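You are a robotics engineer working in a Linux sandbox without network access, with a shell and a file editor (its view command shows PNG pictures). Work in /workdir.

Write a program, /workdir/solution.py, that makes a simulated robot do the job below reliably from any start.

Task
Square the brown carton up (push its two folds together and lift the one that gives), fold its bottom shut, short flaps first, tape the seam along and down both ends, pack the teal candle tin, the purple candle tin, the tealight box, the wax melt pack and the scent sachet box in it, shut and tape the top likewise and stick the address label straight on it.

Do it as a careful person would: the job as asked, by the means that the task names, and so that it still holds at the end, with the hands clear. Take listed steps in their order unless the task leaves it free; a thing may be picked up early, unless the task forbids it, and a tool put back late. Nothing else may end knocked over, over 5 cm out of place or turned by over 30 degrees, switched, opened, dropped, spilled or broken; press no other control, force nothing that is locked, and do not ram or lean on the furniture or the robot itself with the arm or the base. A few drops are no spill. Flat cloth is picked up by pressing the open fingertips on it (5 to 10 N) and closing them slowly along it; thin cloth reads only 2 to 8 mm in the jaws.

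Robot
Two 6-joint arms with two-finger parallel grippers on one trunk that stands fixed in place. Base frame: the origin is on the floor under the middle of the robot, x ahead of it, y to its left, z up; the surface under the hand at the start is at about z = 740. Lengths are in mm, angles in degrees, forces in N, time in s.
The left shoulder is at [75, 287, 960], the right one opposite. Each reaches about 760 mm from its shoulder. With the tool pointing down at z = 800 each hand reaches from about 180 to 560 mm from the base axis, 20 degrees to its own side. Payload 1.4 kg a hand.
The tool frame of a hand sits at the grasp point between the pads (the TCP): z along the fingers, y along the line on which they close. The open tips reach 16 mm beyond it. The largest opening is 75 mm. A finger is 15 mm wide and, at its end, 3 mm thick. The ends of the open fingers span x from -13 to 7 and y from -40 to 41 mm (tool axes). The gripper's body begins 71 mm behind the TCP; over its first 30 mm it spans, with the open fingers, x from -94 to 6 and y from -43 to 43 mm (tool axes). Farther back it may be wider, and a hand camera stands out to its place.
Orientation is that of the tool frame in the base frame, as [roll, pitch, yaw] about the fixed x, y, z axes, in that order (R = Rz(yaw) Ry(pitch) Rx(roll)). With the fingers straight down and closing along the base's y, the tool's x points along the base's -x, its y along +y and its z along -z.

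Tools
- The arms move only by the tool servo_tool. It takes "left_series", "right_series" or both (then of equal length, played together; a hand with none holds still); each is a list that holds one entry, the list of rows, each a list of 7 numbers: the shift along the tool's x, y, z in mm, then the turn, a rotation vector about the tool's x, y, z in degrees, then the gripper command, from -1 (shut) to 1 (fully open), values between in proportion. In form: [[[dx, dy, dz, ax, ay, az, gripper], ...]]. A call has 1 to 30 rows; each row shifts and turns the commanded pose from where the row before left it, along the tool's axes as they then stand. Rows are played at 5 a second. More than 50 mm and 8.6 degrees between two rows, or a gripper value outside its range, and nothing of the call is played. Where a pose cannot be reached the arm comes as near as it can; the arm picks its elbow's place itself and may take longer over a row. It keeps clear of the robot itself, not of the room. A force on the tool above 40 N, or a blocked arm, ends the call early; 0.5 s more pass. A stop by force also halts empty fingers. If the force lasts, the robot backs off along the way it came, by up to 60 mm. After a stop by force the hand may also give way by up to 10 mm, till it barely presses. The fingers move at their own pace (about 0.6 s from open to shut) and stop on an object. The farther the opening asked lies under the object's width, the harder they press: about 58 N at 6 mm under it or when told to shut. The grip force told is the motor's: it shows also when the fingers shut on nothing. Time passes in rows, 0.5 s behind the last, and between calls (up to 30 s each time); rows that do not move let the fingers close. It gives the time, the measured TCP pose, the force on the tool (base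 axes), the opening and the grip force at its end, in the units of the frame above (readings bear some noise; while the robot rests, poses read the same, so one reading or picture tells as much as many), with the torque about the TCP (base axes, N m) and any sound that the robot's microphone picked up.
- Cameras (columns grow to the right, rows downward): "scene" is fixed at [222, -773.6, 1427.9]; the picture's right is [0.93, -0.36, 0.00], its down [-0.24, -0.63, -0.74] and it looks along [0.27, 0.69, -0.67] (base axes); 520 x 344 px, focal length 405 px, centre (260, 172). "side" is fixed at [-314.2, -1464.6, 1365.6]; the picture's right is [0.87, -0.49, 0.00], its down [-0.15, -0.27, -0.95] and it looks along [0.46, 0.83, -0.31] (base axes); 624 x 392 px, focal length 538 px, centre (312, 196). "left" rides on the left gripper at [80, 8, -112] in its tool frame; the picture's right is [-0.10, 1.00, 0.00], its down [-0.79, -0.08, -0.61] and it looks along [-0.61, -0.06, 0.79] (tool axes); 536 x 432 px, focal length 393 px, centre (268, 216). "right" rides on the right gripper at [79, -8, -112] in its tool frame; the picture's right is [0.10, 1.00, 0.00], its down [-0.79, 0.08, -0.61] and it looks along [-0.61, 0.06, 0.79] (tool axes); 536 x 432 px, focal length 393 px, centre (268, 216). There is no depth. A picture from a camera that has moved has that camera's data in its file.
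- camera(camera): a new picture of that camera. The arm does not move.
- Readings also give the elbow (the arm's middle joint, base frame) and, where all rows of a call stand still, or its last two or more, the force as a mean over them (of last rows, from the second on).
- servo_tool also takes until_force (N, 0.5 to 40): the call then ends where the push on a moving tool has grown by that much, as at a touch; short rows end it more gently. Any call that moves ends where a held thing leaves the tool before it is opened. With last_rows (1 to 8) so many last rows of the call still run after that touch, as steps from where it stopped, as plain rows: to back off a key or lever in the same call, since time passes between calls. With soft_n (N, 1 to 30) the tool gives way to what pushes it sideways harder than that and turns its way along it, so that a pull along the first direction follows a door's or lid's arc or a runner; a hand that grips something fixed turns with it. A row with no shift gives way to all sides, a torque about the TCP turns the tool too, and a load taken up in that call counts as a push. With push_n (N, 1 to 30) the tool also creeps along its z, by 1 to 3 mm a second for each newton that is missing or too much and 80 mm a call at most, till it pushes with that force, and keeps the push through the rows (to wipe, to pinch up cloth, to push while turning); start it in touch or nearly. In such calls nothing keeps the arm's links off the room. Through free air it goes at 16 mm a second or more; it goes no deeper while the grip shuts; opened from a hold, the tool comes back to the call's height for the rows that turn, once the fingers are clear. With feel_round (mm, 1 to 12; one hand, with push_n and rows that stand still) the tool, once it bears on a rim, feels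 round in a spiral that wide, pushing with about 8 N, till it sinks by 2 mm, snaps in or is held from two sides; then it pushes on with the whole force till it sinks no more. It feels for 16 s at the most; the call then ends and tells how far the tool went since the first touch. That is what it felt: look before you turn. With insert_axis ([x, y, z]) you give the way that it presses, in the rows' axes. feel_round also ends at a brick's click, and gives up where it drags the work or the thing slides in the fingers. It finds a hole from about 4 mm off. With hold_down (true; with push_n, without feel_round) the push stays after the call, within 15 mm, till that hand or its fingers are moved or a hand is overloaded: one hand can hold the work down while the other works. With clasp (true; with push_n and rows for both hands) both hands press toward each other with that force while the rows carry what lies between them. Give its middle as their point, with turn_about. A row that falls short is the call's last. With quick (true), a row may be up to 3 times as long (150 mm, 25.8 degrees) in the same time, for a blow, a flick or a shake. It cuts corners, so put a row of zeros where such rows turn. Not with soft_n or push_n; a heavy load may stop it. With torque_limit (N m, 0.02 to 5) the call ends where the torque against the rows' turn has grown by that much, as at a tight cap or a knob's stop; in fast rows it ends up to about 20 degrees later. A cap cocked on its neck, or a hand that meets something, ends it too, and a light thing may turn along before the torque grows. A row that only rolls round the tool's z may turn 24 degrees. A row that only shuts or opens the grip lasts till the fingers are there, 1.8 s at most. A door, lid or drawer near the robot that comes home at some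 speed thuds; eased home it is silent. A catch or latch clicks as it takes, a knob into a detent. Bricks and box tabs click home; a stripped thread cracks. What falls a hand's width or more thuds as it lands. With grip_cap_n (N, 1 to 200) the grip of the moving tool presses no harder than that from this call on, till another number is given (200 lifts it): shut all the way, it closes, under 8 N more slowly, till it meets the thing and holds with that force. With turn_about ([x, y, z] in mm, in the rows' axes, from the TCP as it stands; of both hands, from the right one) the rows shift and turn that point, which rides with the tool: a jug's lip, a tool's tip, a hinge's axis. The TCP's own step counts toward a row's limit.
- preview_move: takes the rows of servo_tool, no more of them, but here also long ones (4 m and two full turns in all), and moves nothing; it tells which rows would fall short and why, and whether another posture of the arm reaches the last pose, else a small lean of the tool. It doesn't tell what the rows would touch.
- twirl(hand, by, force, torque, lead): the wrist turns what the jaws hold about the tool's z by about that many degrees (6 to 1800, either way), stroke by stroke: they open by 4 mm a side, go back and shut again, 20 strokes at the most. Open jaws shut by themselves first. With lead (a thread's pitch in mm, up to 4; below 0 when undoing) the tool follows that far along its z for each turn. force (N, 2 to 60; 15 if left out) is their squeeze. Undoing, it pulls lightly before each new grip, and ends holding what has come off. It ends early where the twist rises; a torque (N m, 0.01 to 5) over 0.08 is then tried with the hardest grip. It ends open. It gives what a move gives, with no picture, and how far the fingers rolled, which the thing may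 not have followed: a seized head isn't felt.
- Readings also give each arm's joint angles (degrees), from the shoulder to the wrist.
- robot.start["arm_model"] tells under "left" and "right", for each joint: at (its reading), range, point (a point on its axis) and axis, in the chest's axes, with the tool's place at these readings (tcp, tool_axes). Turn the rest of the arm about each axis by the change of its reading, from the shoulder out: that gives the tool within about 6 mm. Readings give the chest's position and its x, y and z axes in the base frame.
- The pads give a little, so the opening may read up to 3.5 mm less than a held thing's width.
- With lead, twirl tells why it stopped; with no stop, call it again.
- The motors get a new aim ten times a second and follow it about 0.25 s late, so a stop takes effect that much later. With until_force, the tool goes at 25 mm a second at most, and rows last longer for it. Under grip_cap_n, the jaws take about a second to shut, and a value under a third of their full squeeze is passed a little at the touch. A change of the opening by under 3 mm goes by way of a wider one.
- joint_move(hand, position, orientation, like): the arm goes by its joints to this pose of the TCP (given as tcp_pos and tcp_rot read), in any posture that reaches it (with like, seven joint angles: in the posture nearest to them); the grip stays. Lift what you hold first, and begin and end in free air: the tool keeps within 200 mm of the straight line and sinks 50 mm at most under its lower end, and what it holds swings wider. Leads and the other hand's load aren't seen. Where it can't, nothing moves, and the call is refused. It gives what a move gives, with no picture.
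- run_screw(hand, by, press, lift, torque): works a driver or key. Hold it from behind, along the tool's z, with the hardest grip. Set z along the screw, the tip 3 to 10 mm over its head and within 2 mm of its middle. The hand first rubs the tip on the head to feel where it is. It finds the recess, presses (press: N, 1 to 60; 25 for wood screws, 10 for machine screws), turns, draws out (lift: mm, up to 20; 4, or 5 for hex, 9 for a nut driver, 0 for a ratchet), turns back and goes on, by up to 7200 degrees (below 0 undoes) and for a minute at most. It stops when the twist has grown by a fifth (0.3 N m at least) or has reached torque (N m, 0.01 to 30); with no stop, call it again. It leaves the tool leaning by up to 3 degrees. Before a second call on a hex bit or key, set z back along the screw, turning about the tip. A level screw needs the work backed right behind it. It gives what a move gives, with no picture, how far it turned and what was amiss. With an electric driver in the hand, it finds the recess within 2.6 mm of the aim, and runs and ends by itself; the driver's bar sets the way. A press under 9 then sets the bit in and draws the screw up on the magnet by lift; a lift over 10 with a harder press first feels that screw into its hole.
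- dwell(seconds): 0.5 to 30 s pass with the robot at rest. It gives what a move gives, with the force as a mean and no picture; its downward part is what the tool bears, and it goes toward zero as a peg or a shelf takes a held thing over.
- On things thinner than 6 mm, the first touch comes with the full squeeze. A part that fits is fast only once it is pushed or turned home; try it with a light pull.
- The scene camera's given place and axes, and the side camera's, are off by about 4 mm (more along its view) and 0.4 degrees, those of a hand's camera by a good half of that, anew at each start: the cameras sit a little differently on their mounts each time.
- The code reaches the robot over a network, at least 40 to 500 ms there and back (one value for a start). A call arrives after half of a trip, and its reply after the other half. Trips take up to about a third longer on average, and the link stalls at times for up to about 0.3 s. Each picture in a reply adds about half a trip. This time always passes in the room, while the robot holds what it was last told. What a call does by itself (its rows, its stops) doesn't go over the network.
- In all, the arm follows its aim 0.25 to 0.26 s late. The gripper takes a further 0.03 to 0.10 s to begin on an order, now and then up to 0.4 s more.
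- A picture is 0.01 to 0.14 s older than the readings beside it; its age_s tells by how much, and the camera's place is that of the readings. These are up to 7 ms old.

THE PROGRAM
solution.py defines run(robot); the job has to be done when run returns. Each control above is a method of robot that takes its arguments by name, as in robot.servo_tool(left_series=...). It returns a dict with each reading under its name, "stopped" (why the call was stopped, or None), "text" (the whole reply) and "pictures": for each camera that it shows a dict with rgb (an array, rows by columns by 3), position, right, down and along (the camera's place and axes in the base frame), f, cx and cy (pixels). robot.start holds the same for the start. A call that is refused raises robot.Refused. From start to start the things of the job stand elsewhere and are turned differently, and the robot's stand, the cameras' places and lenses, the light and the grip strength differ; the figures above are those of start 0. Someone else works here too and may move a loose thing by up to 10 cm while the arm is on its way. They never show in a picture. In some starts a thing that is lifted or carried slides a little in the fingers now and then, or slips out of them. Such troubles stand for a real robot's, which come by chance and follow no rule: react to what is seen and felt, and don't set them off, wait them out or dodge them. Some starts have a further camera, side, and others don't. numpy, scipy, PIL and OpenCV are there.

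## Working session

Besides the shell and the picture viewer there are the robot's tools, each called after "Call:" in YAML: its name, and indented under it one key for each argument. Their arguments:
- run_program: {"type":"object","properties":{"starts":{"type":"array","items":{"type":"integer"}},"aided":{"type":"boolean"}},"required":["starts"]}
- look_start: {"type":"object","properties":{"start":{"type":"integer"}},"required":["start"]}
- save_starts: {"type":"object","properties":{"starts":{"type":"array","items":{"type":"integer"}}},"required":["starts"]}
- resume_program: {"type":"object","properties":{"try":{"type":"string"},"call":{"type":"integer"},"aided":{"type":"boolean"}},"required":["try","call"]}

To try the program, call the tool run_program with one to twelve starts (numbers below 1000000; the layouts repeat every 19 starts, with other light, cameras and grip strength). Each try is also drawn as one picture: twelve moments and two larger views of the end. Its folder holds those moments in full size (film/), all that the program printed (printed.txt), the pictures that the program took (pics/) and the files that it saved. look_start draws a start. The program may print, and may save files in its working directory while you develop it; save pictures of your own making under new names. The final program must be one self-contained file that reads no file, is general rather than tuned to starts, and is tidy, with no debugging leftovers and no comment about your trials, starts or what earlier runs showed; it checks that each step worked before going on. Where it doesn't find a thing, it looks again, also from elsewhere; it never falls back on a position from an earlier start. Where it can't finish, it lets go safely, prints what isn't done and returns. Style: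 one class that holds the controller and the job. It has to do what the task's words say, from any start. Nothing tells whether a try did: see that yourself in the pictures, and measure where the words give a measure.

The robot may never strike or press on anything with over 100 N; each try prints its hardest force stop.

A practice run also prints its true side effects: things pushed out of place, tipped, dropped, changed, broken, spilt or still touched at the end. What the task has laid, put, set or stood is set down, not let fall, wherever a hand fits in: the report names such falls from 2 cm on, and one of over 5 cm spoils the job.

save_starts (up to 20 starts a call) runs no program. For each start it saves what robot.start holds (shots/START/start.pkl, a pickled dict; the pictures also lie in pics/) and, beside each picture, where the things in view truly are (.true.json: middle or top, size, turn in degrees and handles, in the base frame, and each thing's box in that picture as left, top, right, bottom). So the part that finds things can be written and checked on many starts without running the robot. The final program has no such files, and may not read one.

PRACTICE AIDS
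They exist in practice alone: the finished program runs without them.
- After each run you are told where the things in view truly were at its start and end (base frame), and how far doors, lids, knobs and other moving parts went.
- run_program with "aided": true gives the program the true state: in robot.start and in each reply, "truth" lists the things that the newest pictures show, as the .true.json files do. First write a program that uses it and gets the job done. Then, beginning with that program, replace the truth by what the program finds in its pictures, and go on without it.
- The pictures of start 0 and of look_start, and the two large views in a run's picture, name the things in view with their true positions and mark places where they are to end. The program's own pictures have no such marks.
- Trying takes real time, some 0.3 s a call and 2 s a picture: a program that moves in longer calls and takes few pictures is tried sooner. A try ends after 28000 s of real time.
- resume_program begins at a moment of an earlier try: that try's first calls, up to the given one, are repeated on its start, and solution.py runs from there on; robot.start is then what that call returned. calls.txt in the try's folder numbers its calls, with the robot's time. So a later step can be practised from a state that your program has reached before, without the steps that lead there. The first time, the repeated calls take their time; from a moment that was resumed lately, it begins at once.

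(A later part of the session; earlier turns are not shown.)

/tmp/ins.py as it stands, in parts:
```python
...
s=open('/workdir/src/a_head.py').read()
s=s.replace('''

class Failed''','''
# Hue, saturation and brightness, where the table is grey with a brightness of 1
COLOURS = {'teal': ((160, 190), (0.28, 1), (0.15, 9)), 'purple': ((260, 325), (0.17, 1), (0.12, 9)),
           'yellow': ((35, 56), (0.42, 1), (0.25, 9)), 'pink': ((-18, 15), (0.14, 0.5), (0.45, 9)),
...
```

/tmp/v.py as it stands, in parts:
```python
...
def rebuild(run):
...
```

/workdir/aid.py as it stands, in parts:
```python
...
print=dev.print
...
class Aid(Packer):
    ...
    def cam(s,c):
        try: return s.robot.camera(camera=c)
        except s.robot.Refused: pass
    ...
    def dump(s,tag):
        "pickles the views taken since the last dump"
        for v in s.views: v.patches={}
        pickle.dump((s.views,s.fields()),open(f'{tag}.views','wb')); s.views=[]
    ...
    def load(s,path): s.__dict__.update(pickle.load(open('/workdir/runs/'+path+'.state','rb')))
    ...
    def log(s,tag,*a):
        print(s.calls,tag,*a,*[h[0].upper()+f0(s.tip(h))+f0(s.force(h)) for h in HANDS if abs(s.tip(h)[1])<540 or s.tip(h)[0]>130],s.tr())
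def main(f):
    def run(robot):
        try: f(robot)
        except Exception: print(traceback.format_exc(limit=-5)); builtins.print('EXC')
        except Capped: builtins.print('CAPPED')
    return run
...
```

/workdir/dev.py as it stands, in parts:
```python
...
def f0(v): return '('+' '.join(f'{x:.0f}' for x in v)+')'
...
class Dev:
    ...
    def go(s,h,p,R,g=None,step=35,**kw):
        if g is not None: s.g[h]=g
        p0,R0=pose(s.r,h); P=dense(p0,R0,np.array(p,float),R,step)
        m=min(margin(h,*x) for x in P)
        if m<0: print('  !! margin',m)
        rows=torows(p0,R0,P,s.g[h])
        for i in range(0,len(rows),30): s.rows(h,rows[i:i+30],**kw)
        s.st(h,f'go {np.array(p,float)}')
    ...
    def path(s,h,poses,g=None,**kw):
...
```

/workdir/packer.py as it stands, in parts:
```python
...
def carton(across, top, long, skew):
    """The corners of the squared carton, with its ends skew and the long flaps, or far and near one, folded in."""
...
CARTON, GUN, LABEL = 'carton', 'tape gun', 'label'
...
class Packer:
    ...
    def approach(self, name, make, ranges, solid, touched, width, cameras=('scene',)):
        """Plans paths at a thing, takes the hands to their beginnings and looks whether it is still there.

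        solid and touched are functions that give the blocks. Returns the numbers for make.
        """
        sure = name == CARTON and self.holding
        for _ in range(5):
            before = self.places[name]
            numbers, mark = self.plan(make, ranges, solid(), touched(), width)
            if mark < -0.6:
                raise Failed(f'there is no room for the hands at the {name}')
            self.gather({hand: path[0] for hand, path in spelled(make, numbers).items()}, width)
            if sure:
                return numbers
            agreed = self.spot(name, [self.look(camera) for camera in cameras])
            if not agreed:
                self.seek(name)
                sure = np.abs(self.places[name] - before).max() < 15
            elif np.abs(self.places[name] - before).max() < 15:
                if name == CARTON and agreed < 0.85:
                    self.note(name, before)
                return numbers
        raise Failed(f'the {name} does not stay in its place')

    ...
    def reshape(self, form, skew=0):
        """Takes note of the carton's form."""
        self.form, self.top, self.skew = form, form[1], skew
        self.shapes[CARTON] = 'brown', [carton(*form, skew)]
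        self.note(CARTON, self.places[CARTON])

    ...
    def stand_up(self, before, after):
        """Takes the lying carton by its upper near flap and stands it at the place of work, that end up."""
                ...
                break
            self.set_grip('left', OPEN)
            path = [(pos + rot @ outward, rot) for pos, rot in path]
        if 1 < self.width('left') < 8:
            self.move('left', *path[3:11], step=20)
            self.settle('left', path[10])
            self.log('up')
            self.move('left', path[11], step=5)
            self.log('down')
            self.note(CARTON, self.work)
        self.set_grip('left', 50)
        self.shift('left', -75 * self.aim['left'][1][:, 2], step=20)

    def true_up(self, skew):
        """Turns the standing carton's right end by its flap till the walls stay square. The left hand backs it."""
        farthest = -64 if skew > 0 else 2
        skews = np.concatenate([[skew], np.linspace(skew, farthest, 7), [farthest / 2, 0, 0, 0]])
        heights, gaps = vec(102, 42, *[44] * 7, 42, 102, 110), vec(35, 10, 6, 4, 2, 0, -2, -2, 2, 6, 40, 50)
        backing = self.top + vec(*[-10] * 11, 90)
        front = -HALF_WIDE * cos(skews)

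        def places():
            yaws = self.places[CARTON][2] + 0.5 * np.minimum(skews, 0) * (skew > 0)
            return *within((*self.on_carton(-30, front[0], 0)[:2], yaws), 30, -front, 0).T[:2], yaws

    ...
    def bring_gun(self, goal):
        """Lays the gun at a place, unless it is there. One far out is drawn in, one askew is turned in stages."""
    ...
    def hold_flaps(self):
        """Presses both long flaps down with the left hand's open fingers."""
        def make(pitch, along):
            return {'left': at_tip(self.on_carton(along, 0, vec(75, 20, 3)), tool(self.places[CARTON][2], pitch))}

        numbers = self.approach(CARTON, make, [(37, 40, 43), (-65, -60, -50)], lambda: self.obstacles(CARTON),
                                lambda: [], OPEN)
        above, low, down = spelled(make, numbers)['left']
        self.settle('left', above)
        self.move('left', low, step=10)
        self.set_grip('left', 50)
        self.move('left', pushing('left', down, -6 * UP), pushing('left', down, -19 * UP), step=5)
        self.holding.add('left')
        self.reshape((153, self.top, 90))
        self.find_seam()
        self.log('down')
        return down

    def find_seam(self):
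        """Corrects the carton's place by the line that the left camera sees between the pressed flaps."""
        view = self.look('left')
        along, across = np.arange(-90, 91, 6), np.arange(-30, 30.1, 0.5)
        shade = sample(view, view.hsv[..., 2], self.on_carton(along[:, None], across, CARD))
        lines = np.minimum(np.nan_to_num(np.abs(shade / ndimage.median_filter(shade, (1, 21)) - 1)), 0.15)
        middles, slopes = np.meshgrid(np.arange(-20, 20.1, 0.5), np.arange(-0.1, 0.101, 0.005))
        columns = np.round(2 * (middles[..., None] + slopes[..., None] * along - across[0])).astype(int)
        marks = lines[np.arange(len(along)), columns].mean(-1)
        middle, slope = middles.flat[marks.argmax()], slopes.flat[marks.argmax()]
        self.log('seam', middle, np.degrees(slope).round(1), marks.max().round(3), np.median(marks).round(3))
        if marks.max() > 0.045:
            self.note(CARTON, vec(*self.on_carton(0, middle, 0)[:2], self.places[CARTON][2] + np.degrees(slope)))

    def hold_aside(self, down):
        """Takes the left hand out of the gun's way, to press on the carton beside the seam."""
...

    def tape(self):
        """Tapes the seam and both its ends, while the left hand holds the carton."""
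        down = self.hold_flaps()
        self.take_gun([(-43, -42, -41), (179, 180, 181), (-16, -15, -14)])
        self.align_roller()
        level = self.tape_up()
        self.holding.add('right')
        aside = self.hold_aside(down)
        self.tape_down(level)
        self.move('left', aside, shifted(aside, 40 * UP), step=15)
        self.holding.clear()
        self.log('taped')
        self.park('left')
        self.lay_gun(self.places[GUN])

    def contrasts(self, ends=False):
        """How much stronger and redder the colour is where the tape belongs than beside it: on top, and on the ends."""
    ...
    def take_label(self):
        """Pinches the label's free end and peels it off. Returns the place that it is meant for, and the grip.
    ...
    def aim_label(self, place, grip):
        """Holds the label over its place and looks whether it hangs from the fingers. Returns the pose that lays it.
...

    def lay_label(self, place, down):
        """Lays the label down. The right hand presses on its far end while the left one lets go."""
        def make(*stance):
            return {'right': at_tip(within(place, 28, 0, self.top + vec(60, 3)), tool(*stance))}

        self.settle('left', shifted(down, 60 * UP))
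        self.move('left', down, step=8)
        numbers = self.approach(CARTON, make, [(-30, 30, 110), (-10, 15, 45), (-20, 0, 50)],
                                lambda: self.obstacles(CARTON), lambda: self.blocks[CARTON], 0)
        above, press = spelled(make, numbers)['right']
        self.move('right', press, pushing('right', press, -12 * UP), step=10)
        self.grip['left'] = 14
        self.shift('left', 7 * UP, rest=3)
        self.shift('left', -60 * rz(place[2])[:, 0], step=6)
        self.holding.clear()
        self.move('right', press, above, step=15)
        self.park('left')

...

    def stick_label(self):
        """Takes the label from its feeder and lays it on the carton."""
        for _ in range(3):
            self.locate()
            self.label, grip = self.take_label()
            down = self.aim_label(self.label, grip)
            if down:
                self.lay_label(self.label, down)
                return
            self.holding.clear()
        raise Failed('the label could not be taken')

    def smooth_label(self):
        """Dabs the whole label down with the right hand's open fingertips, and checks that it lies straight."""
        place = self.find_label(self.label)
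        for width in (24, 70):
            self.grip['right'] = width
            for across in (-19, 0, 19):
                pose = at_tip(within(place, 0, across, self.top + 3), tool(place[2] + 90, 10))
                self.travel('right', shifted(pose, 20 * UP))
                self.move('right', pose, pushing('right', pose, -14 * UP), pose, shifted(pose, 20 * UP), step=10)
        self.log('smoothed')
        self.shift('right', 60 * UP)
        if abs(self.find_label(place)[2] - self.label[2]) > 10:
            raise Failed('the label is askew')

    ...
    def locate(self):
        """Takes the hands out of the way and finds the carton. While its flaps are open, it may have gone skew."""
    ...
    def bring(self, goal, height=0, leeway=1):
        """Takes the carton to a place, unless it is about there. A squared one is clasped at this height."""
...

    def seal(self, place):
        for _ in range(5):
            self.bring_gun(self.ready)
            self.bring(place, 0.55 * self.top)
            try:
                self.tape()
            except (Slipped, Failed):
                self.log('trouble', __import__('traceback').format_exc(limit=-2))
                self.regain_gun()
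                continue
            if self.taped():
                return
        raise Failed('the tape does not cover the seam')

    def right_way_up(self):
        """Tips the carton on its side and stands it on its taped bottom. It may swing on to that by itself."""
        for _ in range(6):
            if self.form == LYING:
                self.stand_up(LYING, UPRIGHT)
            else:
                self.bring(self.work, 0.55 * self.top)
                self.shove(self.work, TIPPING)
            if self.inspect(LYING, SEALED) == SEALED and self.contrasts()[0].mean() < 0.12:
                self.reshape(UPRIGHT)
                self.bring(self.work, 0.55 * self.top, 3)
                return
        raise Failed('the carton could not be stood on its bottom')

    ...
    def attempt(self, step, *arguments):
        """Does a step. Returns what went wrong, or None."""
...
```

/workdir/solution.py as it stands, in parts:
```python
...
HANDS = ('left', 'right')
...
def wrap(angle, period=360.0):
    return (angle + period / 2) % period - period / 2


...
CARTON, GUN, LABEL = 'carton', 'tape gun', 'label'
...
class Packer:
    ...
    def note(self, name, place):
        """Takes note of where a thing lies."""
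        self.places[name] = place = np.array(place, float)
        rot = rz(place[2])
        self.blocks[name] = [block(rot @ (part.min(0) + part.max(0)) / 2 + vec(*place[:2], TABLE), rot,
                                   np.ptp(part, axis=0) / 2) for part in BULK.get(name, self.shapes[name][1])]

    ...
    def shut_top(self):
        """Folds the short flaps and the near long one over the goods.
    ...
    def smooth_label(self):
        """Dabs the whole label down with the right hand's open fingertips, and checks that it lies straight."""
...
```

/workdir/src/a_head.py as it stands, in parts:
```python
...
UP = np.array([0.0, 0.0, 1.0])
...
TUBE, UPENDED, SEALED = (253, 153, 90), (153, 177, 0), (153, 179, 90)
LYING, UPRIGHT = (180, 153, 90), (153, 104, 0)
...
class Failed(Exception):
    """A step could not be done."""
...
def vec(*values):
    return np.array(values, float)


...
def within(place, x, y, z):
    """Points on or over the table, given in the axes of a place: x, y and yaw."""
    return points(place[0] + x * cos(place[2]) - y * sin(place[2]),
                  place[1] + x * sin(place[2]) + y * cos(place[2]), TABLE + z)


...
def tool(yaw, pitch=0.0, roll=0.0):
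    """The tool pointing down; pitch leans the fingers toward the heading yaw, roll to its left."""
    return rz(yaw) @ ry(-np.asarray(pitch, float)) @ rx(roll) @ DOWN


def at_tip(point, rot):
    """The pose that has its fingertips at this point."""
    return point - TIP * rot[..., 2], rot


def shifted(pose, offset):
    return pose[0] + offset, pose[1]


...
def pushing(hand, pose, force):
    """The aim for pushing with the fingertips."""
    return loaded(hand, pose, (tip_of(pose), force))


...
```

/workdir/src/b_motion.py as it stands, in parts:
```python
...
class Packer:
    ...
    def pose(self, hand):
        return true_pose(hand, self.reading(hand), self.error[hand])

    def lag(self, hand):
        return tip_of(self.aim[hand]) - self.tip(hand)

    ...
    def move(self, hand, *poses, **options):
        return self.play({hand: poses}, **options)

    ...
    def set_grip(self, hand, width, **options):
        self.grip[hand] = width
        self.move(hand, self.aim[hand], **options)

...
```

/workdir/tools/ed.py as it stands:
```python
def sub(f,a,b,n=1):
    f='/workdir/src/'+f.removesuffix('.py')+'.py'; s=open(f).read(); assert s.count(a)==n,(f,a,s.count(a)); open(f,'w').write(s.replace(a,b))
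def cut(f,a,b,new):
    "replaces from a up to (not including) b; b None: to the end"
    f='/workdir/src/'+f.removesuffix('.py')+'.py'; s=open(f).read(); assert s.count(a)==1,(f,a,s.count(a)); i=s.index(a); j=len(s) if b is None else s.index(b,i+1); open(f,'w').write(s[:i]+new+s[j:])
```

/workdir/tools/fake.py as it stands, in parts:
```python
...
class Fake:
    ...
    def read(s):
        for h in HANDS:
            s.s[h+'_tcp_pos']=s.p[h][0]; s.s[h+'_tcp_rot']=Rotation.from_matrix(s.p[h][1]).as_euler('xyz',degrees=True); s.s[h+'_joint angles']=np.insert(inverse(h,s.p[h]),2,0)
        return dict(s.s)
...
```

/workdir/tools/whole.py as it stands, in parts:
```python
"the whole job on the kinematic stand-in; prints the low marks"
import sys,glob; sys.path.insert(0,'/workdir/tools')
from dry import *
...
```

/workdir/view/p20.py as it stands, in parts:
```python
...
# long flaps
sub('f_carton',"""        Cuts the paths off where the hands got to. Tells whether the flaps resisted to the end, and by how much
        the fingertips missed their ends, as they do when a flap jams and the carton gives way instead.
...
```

View /workdir/view/a.png

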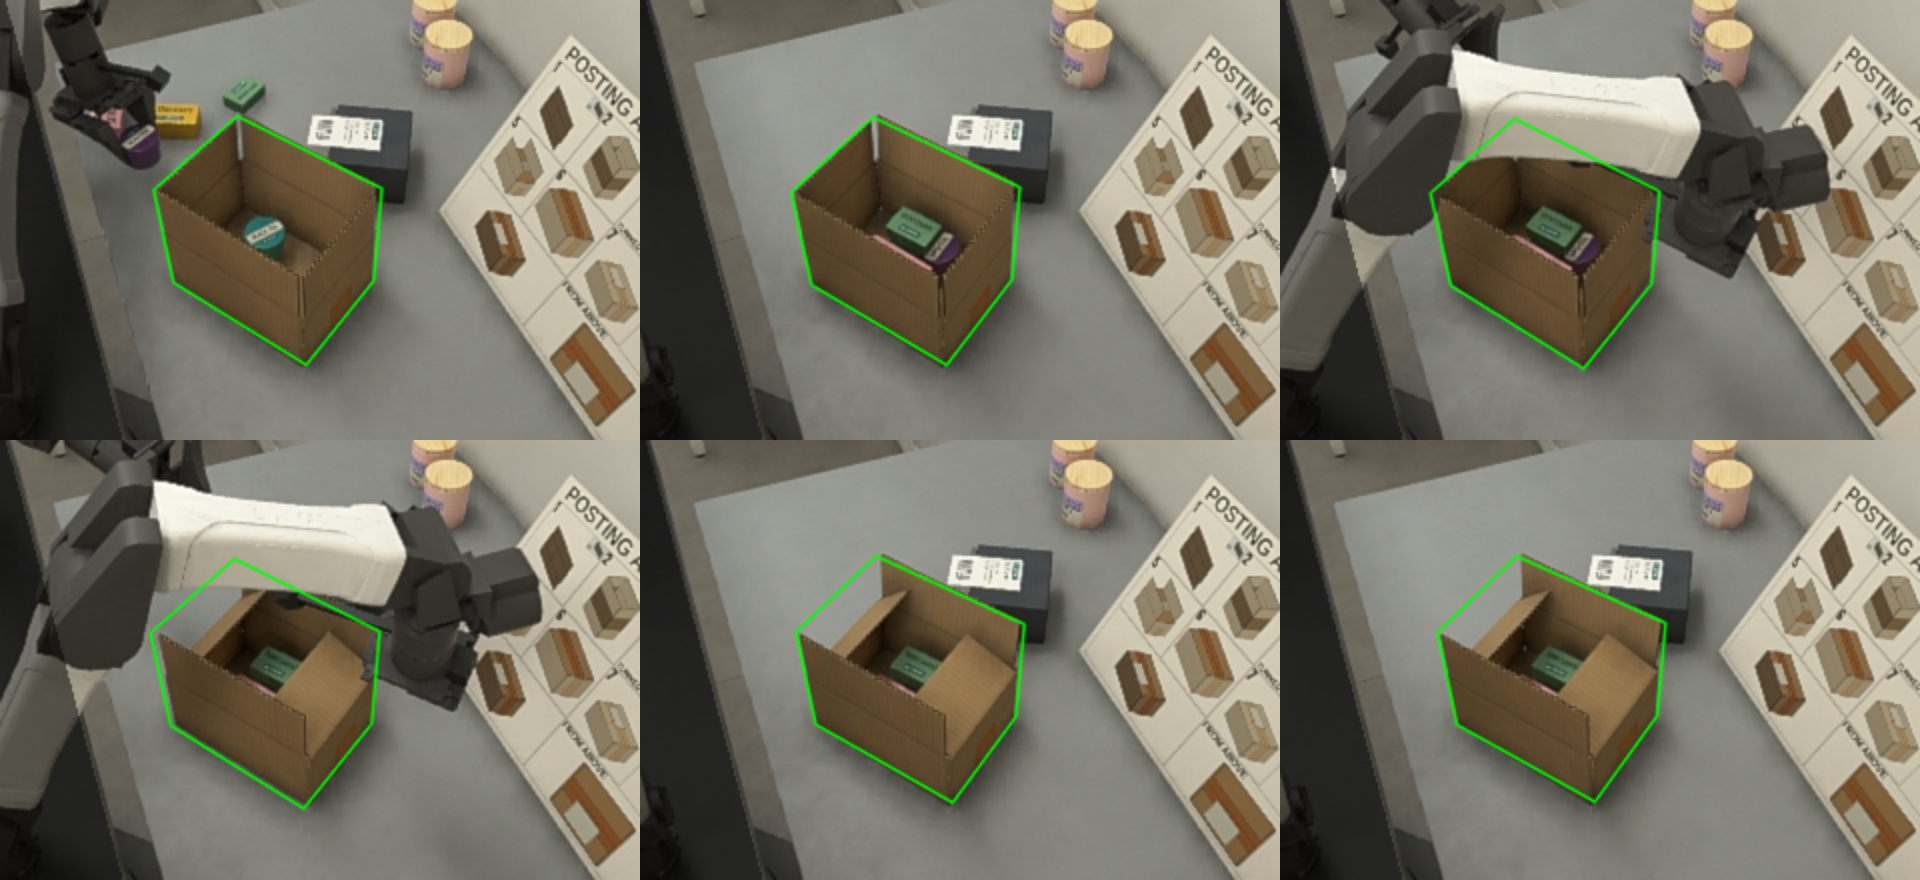

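```bash
cd /workdir; cp -r src /tmp/src116; python3 - <<'E'
import sys; sys.path.insert(0,'/workdir/tools')
from ed import *
sub('h_job',"""            if self.form == LYING:
                self.stand_up(LYING, UPRIGHT)""","""            lying = self.form == LYING
            if lying:
                self.stand_up(LYING, UPRIGHT)""")
sub('h_job',"== SEALED and self.contrasts()[0].mean() < 0.12:","== SEALED and (lying or self.contrasts()[0].mean() < 0.12):")
sub('h_job',"""        for _ in range(5):
            self.bring_gun(self.ready)
            self.bring(place, 0.55 * self.top)
            try:
                self.tape()
""","""        refolds = 2
        for _ in range(6):
            self.bring_gun(self.ready)
            self.bring(place, 0.55 * self.top)
            try:
                down = self.hold_flaps()
                if not self.find_seam() and refolds:
                    refolds -= 1
                    self.refold(down)
                    continue
                refolds = 0
                self.tape(down)
""")
sub('h_job','''    def seal(self, place):
''','''    def seal(self, place):
        """Tapes the carton at a place. Its long flaps have to meet under the left hand first."""
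''')
sub('f_carton',"""        self.find_seam()
        self.log('down')
        return down
""",'''        self.log('down')
        return down

    def refold(self, down):
        """Lifts the left hand off long flaps that did not go down under it, and folds both once more."""
        self.move('left', down, shifted(down, 100 * UP), step=10)
        self.holding.clear()
        self.reshape((153, self.top, 35))
        for ends, radii in (((0, 90), (-6, 55)), ((90, 0), (55, -6))):
            self.locate()
            self.attempt(self.fold_long, ends, radii, 50)
''')
sub('f_carton',"Corrects the carton's place by the line that the left camera sees between the pressed flaps.","Corrects the carton's place by the line between the pressed flaps. Tells whether the left camera sees one.")
sub('f_carton',"""self.places[CARTON][2] + np.degrees(slope)))
""","""self.places[CARTON][2] + np.degrees(slope)))
        return marks.max() > 0.045
""")
sub('f_carton','''    def tape(self):
        """Tapes the seam and both its ends, while the left hand holds the carton."""
        down = self.hold_flaps()
''','''    def tape(self, down):
        """Tapes the seam and both its ends, while the left hand holds the carton, at first from this pose."""
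''')
sub('g_label','''    def lay_label(self, place, down):
        """Lays the label down. The right hand presses on its far end while the left one lets go."""
        def make(*stance):
            return {'right': at_tip(within(place, 28, 0, self.top + vec(60, 3)), tool(*stance))}
''','''    def lay_label(self, place, down, along, width, force):
        """Lays the label down. The right hand, this far open, presses on its far half while the left one lets go."""
        def make(*stance):
            return {'right': at_tip(within(place, along, 0, self.top + vec(60, 3)), tool(*stance))}
''')
sub('g_label',"lambda: self.blocks[CARTON], 0)\n        above, press","lambda: self.blocks[CARTON], width)\n        above, press")
sub('g_label',"pushing('right', press, -12 * UP), step=10)","pushing('right', press, -force * UP), step=10)")
cut('g_label',"    def stick_label","    def smooth_label",'''    def stick_label(self):
        """Takes the label from its feeder and lays it on the carton. If it clings to a finger, it is laid anew."""
        down = None
        for press in ((28, 0, 14), (22, 26, 20), (16, 0, 24), (28, 34, 24), (22, 0, 24)):
            self.locate()
            if down:
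                self.set_grip('left', 0, rest=2)
            else:
                self.label, grip = self.take_label()
            down = self.aim_label(self.label, grip)
            if down:
                self.lay_label(self.label, down, *press)
                if not self.attempt(self.find_label, self.label):
                    return
            self.holding.clear()
        raise Failed('the label could not be laid on the carton')

''')
E
tools/build.sh; grep -n "STEPS" aid.py tools/aid.py 2>/dev/null | cut -c1-250; ls runs/114_start96/*.state runs/115_start110/*.state | tr '\n' ' '; d(){ awk -v a=$2 -v b=$3 '$1>=a-1&&$1<=b{if(p)printf "%s:%.1f%s ",$1,$2-p,substr($4,1,1); p=$2} END{print ""}' runs/$1/calls.txt; }; d 116_start1004 358 372;  d 116_start1010 383 397; d 116_start1007 746 764; sed -n '/def pushing/,/^$/p;/def effort/,/^$/p;/def order/,/^$/p;/def gather/,/^$/p;/def settle(/,/^$/p' src/a_head.py src/b_motion.py; grep -h " held " runs/115_start*/log.txt | grep "ltf" | cut -c1-200 | head -24
```

```text
aid.py:145:STEPS='survey square upend far shut tape upright teal purple tealight wax scent near2 shut2 tape2 laid label gun'.split()
aid.py:154:            return resume(robot,path),STEPS.index(tag)+1 if tag in STEPS else tag
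runs/114_start96/carry@32.state runs/114_start96/carry@754.state runs/114_start96/carry@829.state runs/114_start96/carry@879.state runs/114_start96/drag@52.state runs/114_start96/drag@69.state runs/114_start96/draw_in@393.state runs/114_start96/draw_in@410.state runs/114_start96/draw_in@429.state runs/114_start96/far.state runs/114_start96/fold@248.state runs/114_start96/fold@266.state runs/114_start96/fold@284.state runs/114_start96/fold@313.state runs/114_start96/fold@931.state runs/114_start96/fold@948.state runs/114_start96/fold@973.state runs/114_start96/fold_long@281.state runs/114_start96/fold_long@305.state runs/114_start96/fold_long@947.state runs/114_start96/fold_long@970.state runs/114_start96/gun.state runs/114_start96/hold_flaps@1011.state runs/114_start96/hold_flaps@365.state runs/114_start96/hold_flaps@501.state runs/114_start96/hold_flaps@563.state runs/114_start96/label.state runs/114_start96/laid.state runs/114_start96/near2.state runs/114_start96/purple.state runs/114_start96/scent.state runs/114_start96/shove@187.state runs/114_start96/shove@351.state runs/114_start96/shove@548.state runs/114_start96/shove@651.state runs/114_start96/shove@675.state runs/114_start96/shove@689.state runs/114_start96/shove@712.state runs/114_start96/shove@996.state runs/114_start96/shut.state runs/114_start96/shut2.state runs/114_start96/square.state runs/114_start96/square@131.state runs/114_start96/square@95.state runs/114_start96/stand_up@184.state runs/114_start96/stow@726.state runs/114_start96/stow@778.state runs/114_start96/stow@805.state runs/114_start96/stow@854.state runs/114_start96/stow@899.state runs/114_start96/survey.state runs/114_start96/take_gun@1019.state runs/114_start96/take_gun@1138.state runs/114_start96/take_gun@330.state runs/114_start96/take_gun@375.state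 runs/114_start96/take_gun@448.state runs/114_start96/take_gun@467.state runs/114_start96/take_gun@481.state runs/114_start96/take_gun@512.state runs/114_start96/take_gun@530.state runs/114_start96/take_gun@572.state runs/114_start96/take_label@1097.state runs/114_start96/tape.state runs/114_start96/tape2.state runs/114_start96/tape@1011.state runs/114_start96/tape@365.state runs/114_start96/tape@501.state runs/114_start96/tape@563.state runs/114_start96/tape_down@1053.state runs/114_start96/tape_down@609.state runs/114_start96/tape_up@1033.state runs/114_start96/tape_up@587.state runs/114_start96/teal.state runs/114_start96/tealight.state runs/114_start96/true_up@226.state runs/114_start96/upend.state runs/114_start96/upright.state runs/114_start96/wax.state runs/115_start110/carry@408.state runs/115_start110/carry@503.state runs/115_start110/carry@551.state runs/115_start110/drag@33.state runs/115_start110/far.state runs/115_start110/fold@177.state runs/115_start110/fold@198.state runs/115_start110/fold@215.state runs/115_start110/fold@603.state runs/115_start110/fold@614.state runs/115_start110/fold@627.state runs/115_start110/fold@648.state runs/115_start110/fold@669.state runs/115_start110/fold_long@194.state runs/115_start110/fold_long@212.state runs/115_start110/fold_long@647.state runs/115_start110/fold_long@666.state runs/115_start110/gun.state runs/115_start110/hold_flaps@264.state runs/115_start110/hold_flaps@705.state runs/115_start110/label.state runs/115_start110/laid.state runs/115_start110/near2.state runs/115_start110/purple.state runs/115_start110/scent.state runs/115_start110/shove@117.state runs/115_start110/shove@249.state runs/115_start110/shove@352.state runs/115_start110/shove@367.state runs/115_start110/shove@690.state runs/115_start110/shut.state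 runs/115_start110/shut2.state runs/115_start110/square.state runs/115_start110/square@53.state runs/115_start110/stand_up@114.state runs/115_start110/stand_up@384.state runs/115_start110/stow@427.state runs/115_start110/stow@452.state runs/115_start110/stow@480.state runs/115_start110/stow@525.state runs/115_start110/stow@571.state runs/115_start110/survey.state runs/115_start110/take_gun@230.state runs/115_start110/take_gun@274.state runs/115_start110/take_gun@715.state runs/115_start110/take_gun@834.state runs/115_start110/take_label@791.state runs/115_start110/tape.state runs/115_start110/tape2.state runs/115_start110/tape@264.state runs/115_start110/tape@705.state runs/115_start110/tape_down@308.state runs/115_start110/tape_down@748.state runs/115_start110/tape_up@289.state runs/115_start110/tape_up@728.state runs/115_start110/teal.state runs/115_start110/tealight.state runs/115_start110/true_up@154.state runs/115_start110/upend.state runs/115_start110/upright.state runs/115_start110/wax.state 358:4.5s 359:5.9s 360:0.4c 361:2.2s 362:1.1s 363:1.0s 364:1.1s 365:1.1s 366:4.7s 367:2.1s 368:2.6s 369:5.3s 370:4.7s 371:0.3c 372:4.9s 
383:4.5s 384:6.5s 385:0.5c 386:2.5s 387:1.2s 388:1.2s 389:1.1s 390:1.3s 391:1.3s 392:4.8s 393:2.3s 394:2.7s 395:6.5s 396:4.0s 397:0.6c 
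746:3.9s 747:0.1c 748:2.2s 749:1.0s 750:1.0s 751:0.8s 752:1.0s 753:1.0s 754:1.0s 755:1.1s 756:1.0s 757:0.8s 758:0.8s 759:1.0s 760:0.8s 761:0.8s 762:1.0s 763:15.6d 764:1.4s 
def pushing(hand, pose, force):
    """The aim for pushing with the fingertips."""
    return loaded(hand, pose, (tip_of(pose), force))

    def effort(self, hand):
        """The push of the fingertips, told from how far they stay behind their aim.

    def order(self, hand, aim):
        """What to tell a soft arm so that it comes to rest at its aim."""
        if self.weight[hand] is not None:
            aim = loaded(hand, aim, (aim[0] + aim[1] @ self.weight[hand], GUN_WEIGHT * UP))
        return read_pose(hand, (aim[0] + self.sag[hand], aim[1]), self.error[hand])

    def gather(self, poses, width=0.0):
        """Takes one hand or both through free air to their poses."""
        if width is not None:
            self.grip.update(dict.fromkeys(poses, width))
        for hand in set(HANDS) - set(poses) - self.holding:
            self.park(hand)
        for hand in sorted(poses, key=lambda hand: -self.room(hand, inverse(hand, poses[hand]))):
            self.travel(hand, poses[hand])

    def settle(self, hand, goal, **options):
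        """Moves a hand to a pose in free air and makes up for what it stays short of it."""
        self.move(hand, goal, **options)
        for _ in range(2):
            if np.linalg.norm(self.lag(hand)) > 1.5:
                self.sag[hand] = capped(self.sag[hand] + self.lag(hand), 12)
                self.move(hand, goal)
864 held [[0.9, 0.6, 0.6, 2.9, 6.7, 4.6], [5.9, 5.8, 4.3, 2.6, 2.2, 18.1]] miss [22. 41.] L(443 -52 859)(0 -0 0) R(494 -171 833)(-4 -2 8) C(505 -95 792)y-52t90 c(-34 41 26)y63t1 c(21 47 25)y22t6 fbf=9
880 held [[1.5, 2.2, 0.8, 1.2, 2.0, 4.9], [1.0, 0.9, 1.5, 3.2, 3.2, 13.4]] miss [20. 42.] L(450 -58 856)(2 0 2) R(517 -176 835)(-1 1 6) C(517 -92 792)y-47t90 c(-33 41 26)y63t1 c(22 48 25)y22t6 kw=92 l
899 held [[0.8, 0.8, 1.0, 1.2, 2.0, 3.1], [0.8, 0.2, 1.2, 3.2, 3.9, 12.9]] miss [20. 42.] L(458 -62 856)(-0 0 2) R(527 -171 834)(-4 -2 11) C(521 -88 792)y-44t90 c(-34 41 26)y63t1 c(21 48 25)y22t6 kw=9
934 held [[4.0, 3.6, 2.0, 2.4, 3.3, 3.2], [0.4, 1.4, 1.5, 2.8, 5.9, 20.1]] miss [23. 42.] L(453 -42 859)(2 -1 0) R(497 -166 835)(-5 -2 10) C(507 -81 792)y-54t90 c(-34 40 26)y64t1 c(20 48 25)y22t6 kw=9
953 held [[2.3, 3.3, 1.2, 1.7, 3.5, 2.9, 5.2], [0.6, 1.8, 1.1, 3.9, 5.9, 19.5, 13.6]] miss [17. 49.] L(456 -42 853)(0 1 2) R(530 -156 835)(-5 -1 10) C(524 -70 792)y-44t90 c(-34 41 26)y63t1 c(21 48 25)
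977 held [[3.2, 4.1, 4.8, 7.7, 8.7, 11.3, 10.9, 11.3]] miss [39.  7.] L(480 -19 854)(10 8 0) R(394 -97 854)(-14 -15 17) C(561 -34 792)y-44t90 c(-34 41 26)y63t1 fbf=90 ftf=7 kw=92 lbf=90 ltf=86 lw=88 r
1015 held [[4.1, 3.7, 4.1, 4.1, 5.2, 5.0, 4.5, 5.3], [0.4, 4.0, 5.9, 2.9, 2.4, 1.6, 7.5, 4.5]] miss [5. 2.] L(459 -33 842)(-2 1 3) R(510 -183 798)(-1 3 3) C(513 -80 792)y-57t90 c(-35 41 26)y64t1 c(19 
1035 held [[3.4, 4.6, 4.8, 5.9, 6.6, 3.4, 5.4, 9.0]] miss [9. 2.] L(465 -31 843)(3 2 4) R(393 -86 849)(2 2 8) C(536 -63 792)y-56t90 c(-35 41 26)y64t1 c(19 48 25)y23t6 fbf=90 kbf=90 ktf=77 kw=92 lbf=90
1060 held [[3.5, 11.7, 11.9, 3.0, 6.7, 5.2, 5.5, 5.9]] miss [3. 1.] L(472 -96 850)(2 2 9) R(395 -158 838)(-1 -0 -1) C(525 -57 792)y-51t90 c(-35 39 26)y63t1 c(18 48 25)y24t6 fbf=90 ftf=89 kbf=90 ktf=43
697 held [[1.4, 2.0, 2.3, 0.9, 1.5, 4.5, 5.0, 5.7], [5.3, 5.2, 6.1, 4.5, 4.3, 5.8, 7.9, 7.8]] miss [4. 5.] L(403 -60 841)(-1 -0 5) R(451 -205 799)(-1 2 4) C(453 -111 792)y-56t90 c(-33 43 26)y5t1 c(22 
717 held [[4.0, 4.0, 6.4, 5.9, 5.0, 1.3, 6.7, 10.1]] miss [5. 4.] L(400 -58 836)(1 0 4) R(342 -115 850)(3 1 7) C(465 -100 792)y-59t90 c(-32 44 26)y6t1 c(23 48 25)y-32t6 fbf=90 ktf=82 kw=92 lbf=90 ltf=
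740 held [[5.8, 8.2, 8.8, 4.2, 5.2, 4.5, 5.1, 5.5]] miss [5. 4.] L(406 -126 849)(-0 0 7) R(321 -178 836)(-3 -1 -0) C(459 -102 792)y-57t90 c(-33 41 26)y4t2 c(22 48 25)y-32t6 fbf=90 ftf=90 kbf=90 ktf=45
677 held [[1.8, 2.0, 3.2, 3.2, 2.7, 4.0, 4.5, 5.2], [5.2, 5.3, 4.5, 3.9, 3.4, 3.4, 4.6, 5.5]] miss [4. 5.] L(400 -65 841)(-1 0 6) R(454 -207 798)(-2 3 4) C(449 -109 792)y-56t90 c(-33 43 26)y29t2 c(22 
698 held [[2.1, 2.8, 5.2, 7.5, 6.6, 4.0, 3.5, 5.8]] miss [8. 5.] L(400 -61 836)(3 0 3) R(342 -122 851)(2 -1 10) C(459 -99 792)y-55t90 c(-33 42 26)y29t2 c(23 38 25)y86t6 fbf=90 ktf=74 kw=93 lbf=90 ltf=
722 held [[6.6, 11.4, 4.5, 5.3, 6.9, 6.7, 5.3, 4.5]] miss [4. 1.] L(383 -120 848)(-2 2 5) R(302 -180 838)(1 -0 -1) C(439 -112 792)y-50t90 c(-34 40 26)y28t2 c(21 41 25)y85t6 fbf=90 ftf=90 ktf=40 kw=91 
771 held [[7.0, 6.7, 6.5, 5.9, 5.3, 6.5, 4.2, 5.2], [2.5, 7.8, 6.7, 4.8, 4.1, 1.4, 2.6, 3.1]] miss [3. 1.] L(410 -66 841)(-1 0 4) R(462 -215 799)(-1 4 2) C(467 -108 792)y-57t90 c(-38 38 26)y8t0 c(19 4
786 held [[1.8, 4.8, 5.5, 6.2, 6.5, 6.4, 5.9, 5.6]] miss [6. 5.] L(408 -67 840)(2 -0 4) R(350 -119 850)(-2 0 5) C(477 -100 792)y-56t90 c(-38 38 26)y9t0 c(19 42 25)y12t6 fbf=90 ktf=79 kw=92 lbf=90 ltf=
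810 held [[7.0, 11.1, 2.7, 5.0, 5.3, 5.5, 4.0, 4.5]] miss [3. 2.] L(416 -133 851)(-0 1 4) R(328 -194 838)(-2 0 0) C(473 -104 792)y-54t90 c(-39 37 26)y6t0 c(18 44 25)y11t6 fbf=90 ftf=85 kbf=90 ktf=42 k
746 held [[2.7, 3.2, 3.7, 5.0, 4.7, 6.5, 4.9, 5.1], [4.5, 4.9, 4.2, 3.9, 4.0, 3.7, 3.8, 3.8]] miss [1. 5.] L(403 -105 839)(-0 2 5) R(457 -252 797)(-2 2 2) C(466 -152 792)y-57t90 c(-29 44 26)y-82t2 c(2
761 held [[1.9, 4.2, 4.8, 6.8, 6.5, 6.2, 6.9, 5.2]] miss [1. 3.] L(399 -107 836)(1 0 4) R(347 -164 849)(-1 -2 5) C(469 -149 792)y-58t90 c(-29 43 26)y-81t2 c(26 47 25)y36t7 kbf=90 ktf=85 kw=93 lbf=90 l
786 held [[6.3, 7.9, 12.7, 10.3, 4.5, 4.7, 5.0, 5.0]] miss [5. 3.] L(403 -174 849)(-1 1 5) R(315 -231 835)(-0 -1 -0) C(466 -148 792)y-57t90 c(-30 41 26)y-82t2 c(25 47 25)y36t7 fbf=90 ftf=88 kbf=90 ktf
644 held [[1.6, 3.5, 2.3, 4.1, 6.3, 6.6, 5.6, 5.7], [5.3, 4.9, 3.4, 3.3, 3.4, 4.6, 4.6, 5.6]] miss [2. 4.] L(403 -112 839)(-1 0 5) R(450 -260 798)(-2 4 2) C(450 -163 792)y-61t90 c(-32 42 26)y79t3 c(22
663 held [[5.1, 5.6, 6.6, 7.3, 6.9, 6.6, 4.5, 5.2]] miss [0. 6.] L(402 -112 837)(1 -0 4) R(346 -167 851)(4 0 5) C(451 -163 792)y-61t90 c(-32 42 26)y79t2 c(23 41 25)y-89t6 fbf=90 ftf=-4 ktf=79 kw=92 lb
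684 held [[11.4, 10.6, 3.7, 3.7, 4.6, 6.4, 5.1, 5.1]] miss [3. 1.] L(402 -193 850)(-0 -0 7) R(316 -244 841)(-1 -4 3) C(448 -159 792)y-58t90 c(-35 41 26)y79t0 c(21 43 25)y-90t6 fbf=90 ftf=90 kbf=90 ktf
```

```bash
cd /workdir; sed -n '140,175p' aid.py; cat > /tmp/w.py <<'E'
exec(open('/tmp/v.py').read().split("if __name__")[0])
for run in ('116_start1008','116_start1003'):
    p=rebuild(run); pickle.dump((p.error,p.places,p.blocks['poster'],p.blocks['decor'],p.behind),open(f'/workdir/runs/{run}/cal.pkl','wb')); print({k:v.round() for k,v in p.places.items()})
E
python3 /tmp/w.py; cat > /workdir/probe.py <<'E'
import sys; sys.path.insert(0,'/workdir')
from aid import *
def job(robot):
    t=robot.start['time_s']; run='116_start1008' if t>1600 else '116_start1003'
    p=Aid(robot); fresh={k:p.__dict__[k] for k in('state','command','aim','sag','grip','T','seen','calls','homes')}
    p.load('114_start96/scent' if t>1600 else '115_start110/tape2'); p.__dict__.update(fresh); p.grey={}; p.astray={'left','right'}
    p.error,places,p.blocks['poster'],p.blocks['decor'],p.behind=pickle.load(open(f'/workdir/runs/{run}/cal.pkl','rb'))
    places[LABEL][2]=wrap(places[LABEL][2],180); p.note(LABEL,places[LABEL]); CAP[0]=t+110
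    if t>1600:
        p.work=vec(400,-160,-56); p.note(CARTON,vec(396,-168,-56))
        old=Aid.play
        def play(s,paths,**k):
            r=old(s,paths,**k)
            if len(paths)==2: s.log('pl',r,*[f0(s.lag(h)) for h in HANDS]); 
            if r: [s.cam(c) for c in('left','right','scene')]
            return r
        Aid.play=play
        p.shut_top()
    else:
        p.note(CARTON,vec(430,-215,-62)); p.stick_label(); p.smooth_label()
run=main(job)
E
cp probe.py solution.py; sed -n '/def effort/,/def order/p' src/b_motion.py | head -20
```

```text
        return r
    r=Packer.play(s,paths,*a,**k)
    if VERB[0]: print('   ',s.calls,*[h[0].upper()+f0(s.tip(h))+'lag'+f1(s.lag(h))+f0(s.force(h)) for h in paths],s.tr())
    return r
Aid.play=_play
STEPS='survey square upend far shut tape upright teal purple tealight wax scent near2 shut2 tape2 laid label gun'.split()
def auto(robot):
    "resumes from the newest saved state that has this time and pose; returns the packer and the next step"
    import glob
    for f in sorted(glob.glob('/workdir/runs/*/*.state'),reverse=True)[:3000]:
        try: st=pickle.load(open(f,'rb'))['state']
        except Exception: continue
        if abs(st['time_s']-robot.start['time_s'])<8 and all(np.linalg.norm(np.subtract(st[h+'_tcp_pos'],robot.start[h+'_tcp_pos']))<6 for h in HANDS):
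            path=f[len('/workdir/runs/'):-6]; print('from',path); tag=path.split('/')[1]
            return resume(robot,path),STEPS.index(tag)+1 if tag in STEPS else tag
    raise Exception('no state')
def ends(p):
    for h in HANDS: p.park(h)
    p.look('scene')
    p.peek('left',p.on_carton(-107,0,-40),300,(0,45,0)); p.park('left')
    p.peek('right',p.on_carton(107,0,-40),300,(70,20,0)); p.park('right')
def _marked(name):
    def f(s,*a,**k):
        if hasattr(s,'pic'): pickle.dump(s.fields(),open(f'{name}@{s.calls}.state','wb'))
        loud=name in LOUD_IN and not VERB[0]
        if loud: VERB[0]=1
        try: return getattr(super(Aid,s),name)(*a,**k)
        finally:
            if loud: VERB[0]=0
    return f
LOUD_IN=set()
for _n in 'square stand_up shove fold_long tape take_gun stow true_up draw_in drag carry take_label tape_up tape_down fold hold_flaps'.split(): setattr(Aid,_n,_marked(_n))
{'teal candle tin': array([445.,  63.,  16.]), 'purple candle tin': array([595., 136.,  11.]), 'tealight box': array([357.,  67., -67.]), 'wax melt pack': array([268., 219.,  75.]), 'scent sachet box': array([478., 187.,  36.]), 'carton': array([ 423., -241.,  -68.]), 'tape gun': array([ 477., -562.,  -63.]), 'label': array([566., -13., -29.])}
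{'teal candle tin': array([454., 239., -20.]), 'purple candle tin': array([339., 119.,   6.]), 'tealight box': array([310.,   7.,  46.]), 'wax melt pack': array([549., 136., -35.]), 'scent sachet box': array([248., 150., -14.]), 'carton': array([ 390., -247.,  -62.]), 'tape gun': array([ 455., -663.,    2.]), 'label': array([553., -47.,   1.])}
    def effort(self, hand):
        """The push of the fingertips, told from how far they stay behind their aim.

        Along an axis on which the arm hardly gives, that tells more of friction than of force.
        """
        lever = levers(hand, self.joints(hand), self.tip(hand))
        gives, axes = np.linalg.eigh(1000 * lever.T @ (lever / STIFFNESS[:, None]))
        return axes @ (self.lag(hand) @ axes / np.maximum(gives, 0.55))

    # Motion

    def order(self, hand, aim):
```

Call:
resume_program:
  try: "116_start1008"
  call: 827
  aided: true

```text
start 1008: the program ran to its end; ended at 1702 s after 51 calls; force stops 3, the hardest at 50 N; side effects: none; picture: runs/117_start1008/film.png
truly, at the start (base frame, mm): candle tin middle [433.0, 64.0, 759.0], turned -116.0 degrees; brown carton inside top [336.0, -184.0, 818.0], turned -69.0 degrees; candle tin middle [584.0, 137.0, 759.0], turned -112.0 degrees; tealight box middle [344.0, 69.0, 758.0], turned -67.0 degrees; wax melt pack middle [256.0, 223.0, 752.0], turned -105.0 degrees; scent sachet box middle [466.0, 188.0, 751.0], turned -145.0 degrees; address label middle [553.0, -13.0, 815.0], turned -120.0 degrees; brown carton left bottom flap middle [287.0, -170.0, 748.0], turned to 0.0 degrees (shut 90.0, open 0.0); brown carton left wall middle [367.0, -140.0, 748.0], turned to 2.0 degrees (shut 90.0, open 0.0); brown carton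 front bottom flap middle [294.0, -199.0, 742.0], turned to 0.0 degrees (shut 90.0, open 0.0); brown carton left top flap middle [446.0, -110.0, 748.0], turned to 0.0 degrees (shut 90.0, open 0.0); brown carton front top flap middle [461.0, -136.0, 742.0], turned to 0.0 degrees (shut 90.0, open 0.0); brown carton back bottom flap middle [347.0, -339.0, 751.0], turned to 0.0 degrees (shut 90.0, open 0.0); brown carton back wall middle [431.0, -308.0, 751.0], turned to 178.0 degrees (shut 90.0, open 0.0); brown carton right bottom flap middle [362.0, -366.0, 744.0], turned to -0.0 degrees (shut 90.0, open 0.0); brown carton right wall middle [441.0, -336.0, 744.0], turned to 2.0 degrees (shut 90.0, open 0.0)
truly, at the end (base frame, mm): brown carton middle [460.0, -109.0, 792.0], turned -49.0 degrees; candle tin middle [411.0, -106.0, 766.0], turned 22.0 degrees; brown carton inside top [403.0, -160.0, 748.0], turned -49.0 degrees; candle tin middle [450.0, -144.0, 765.0], turned -136.0 degrees; tealight box middle [379.0, -172.0, 765.0], turned -45.0 degrees; wax melt pack middle [378.0, -171.0, 795.0], turned 134.0 degrees; scent sachet box middle [414.0, -125.0, 796.0], turned -48.0 degrees; address label middle [553.0, -13.0, 815.0], turned -120.0 degrees; brown carton back top flap middle [344.0, -208.0, 881.0], turned to 1.4 degrees (shut 90.0, open 0.0); brown carton left top flap middle [349.0, -100.0, 865.0], turned to 46.9 degrees (shut 90.0, open 0.0); brown carton front top flap middle [461.0, -109.0, 881.0], turned to -1.1 degrees (shut 90.0, open 0.0); brown carton left wall middle [331.0, -79.0, 792.0], turned to 90.8 degrees (shut 90.0, open 0.0); brown carton back wall middle [343.0, -209.0, 792.0], turned to 89.2 degrees (shut 90.0, open 0.0); brown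 carton right top flap middle [449.0, -212.0, 853.0], turned to 68.0 degrees (shut 90.0, open 0.0); brown carton left bottom flap middle [356.0, -108.0, 745.0], turned to 89.7 degrees (shut 90.0, open 0.0); brown carton back bottom flap middle [372.0, -184.0, 742.0], turned to 90.0 degrees (shut 90.0, open 0.0)
truly, parts that move: brown carton left bottom flap turns from 90 (shut) to 0 (open) degrees: 0 at the start, 0 to 159.4 on the way, 89.7 at the end; brown carton left wall turns from 90 (shut) to 0 (open) degrees: 2 at the start, 2 to 135 on the way, 90.8 at the end; brown carton front bottom flap turns from 90 (shut) to 0 (open) degrees: 0 at the start, -5.4 to 90.5 on the way, 90 at the end; brown carton left top flap turns from 90 (shut) to 0 (open) degrees: 0 at the start, 0 to 87.3 on the way, 46.9 at the end; brown carton front top flap turns from 90 (shut) to 0 (open) degrees: 0 at the start, -17.3 to 1.8 on the way, -1.1 at the end; brown carton back bottom flap turns from 90 (shut) to 0 (open) degrees: 0 at the start, -14.8 to 90.4 on the way, 90 at the end; brown carton back wall turns from 90 (shut) to 0 (open) degrees: 178 at the start, 45 to 178 on the way, 89.2 at the end; brown carton right bottom flap turns from 90 (shut) to 0 (open) degrees: -0 at the start, -0.8 to 152.4 on the way, 89.7 at the end
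EXC
```

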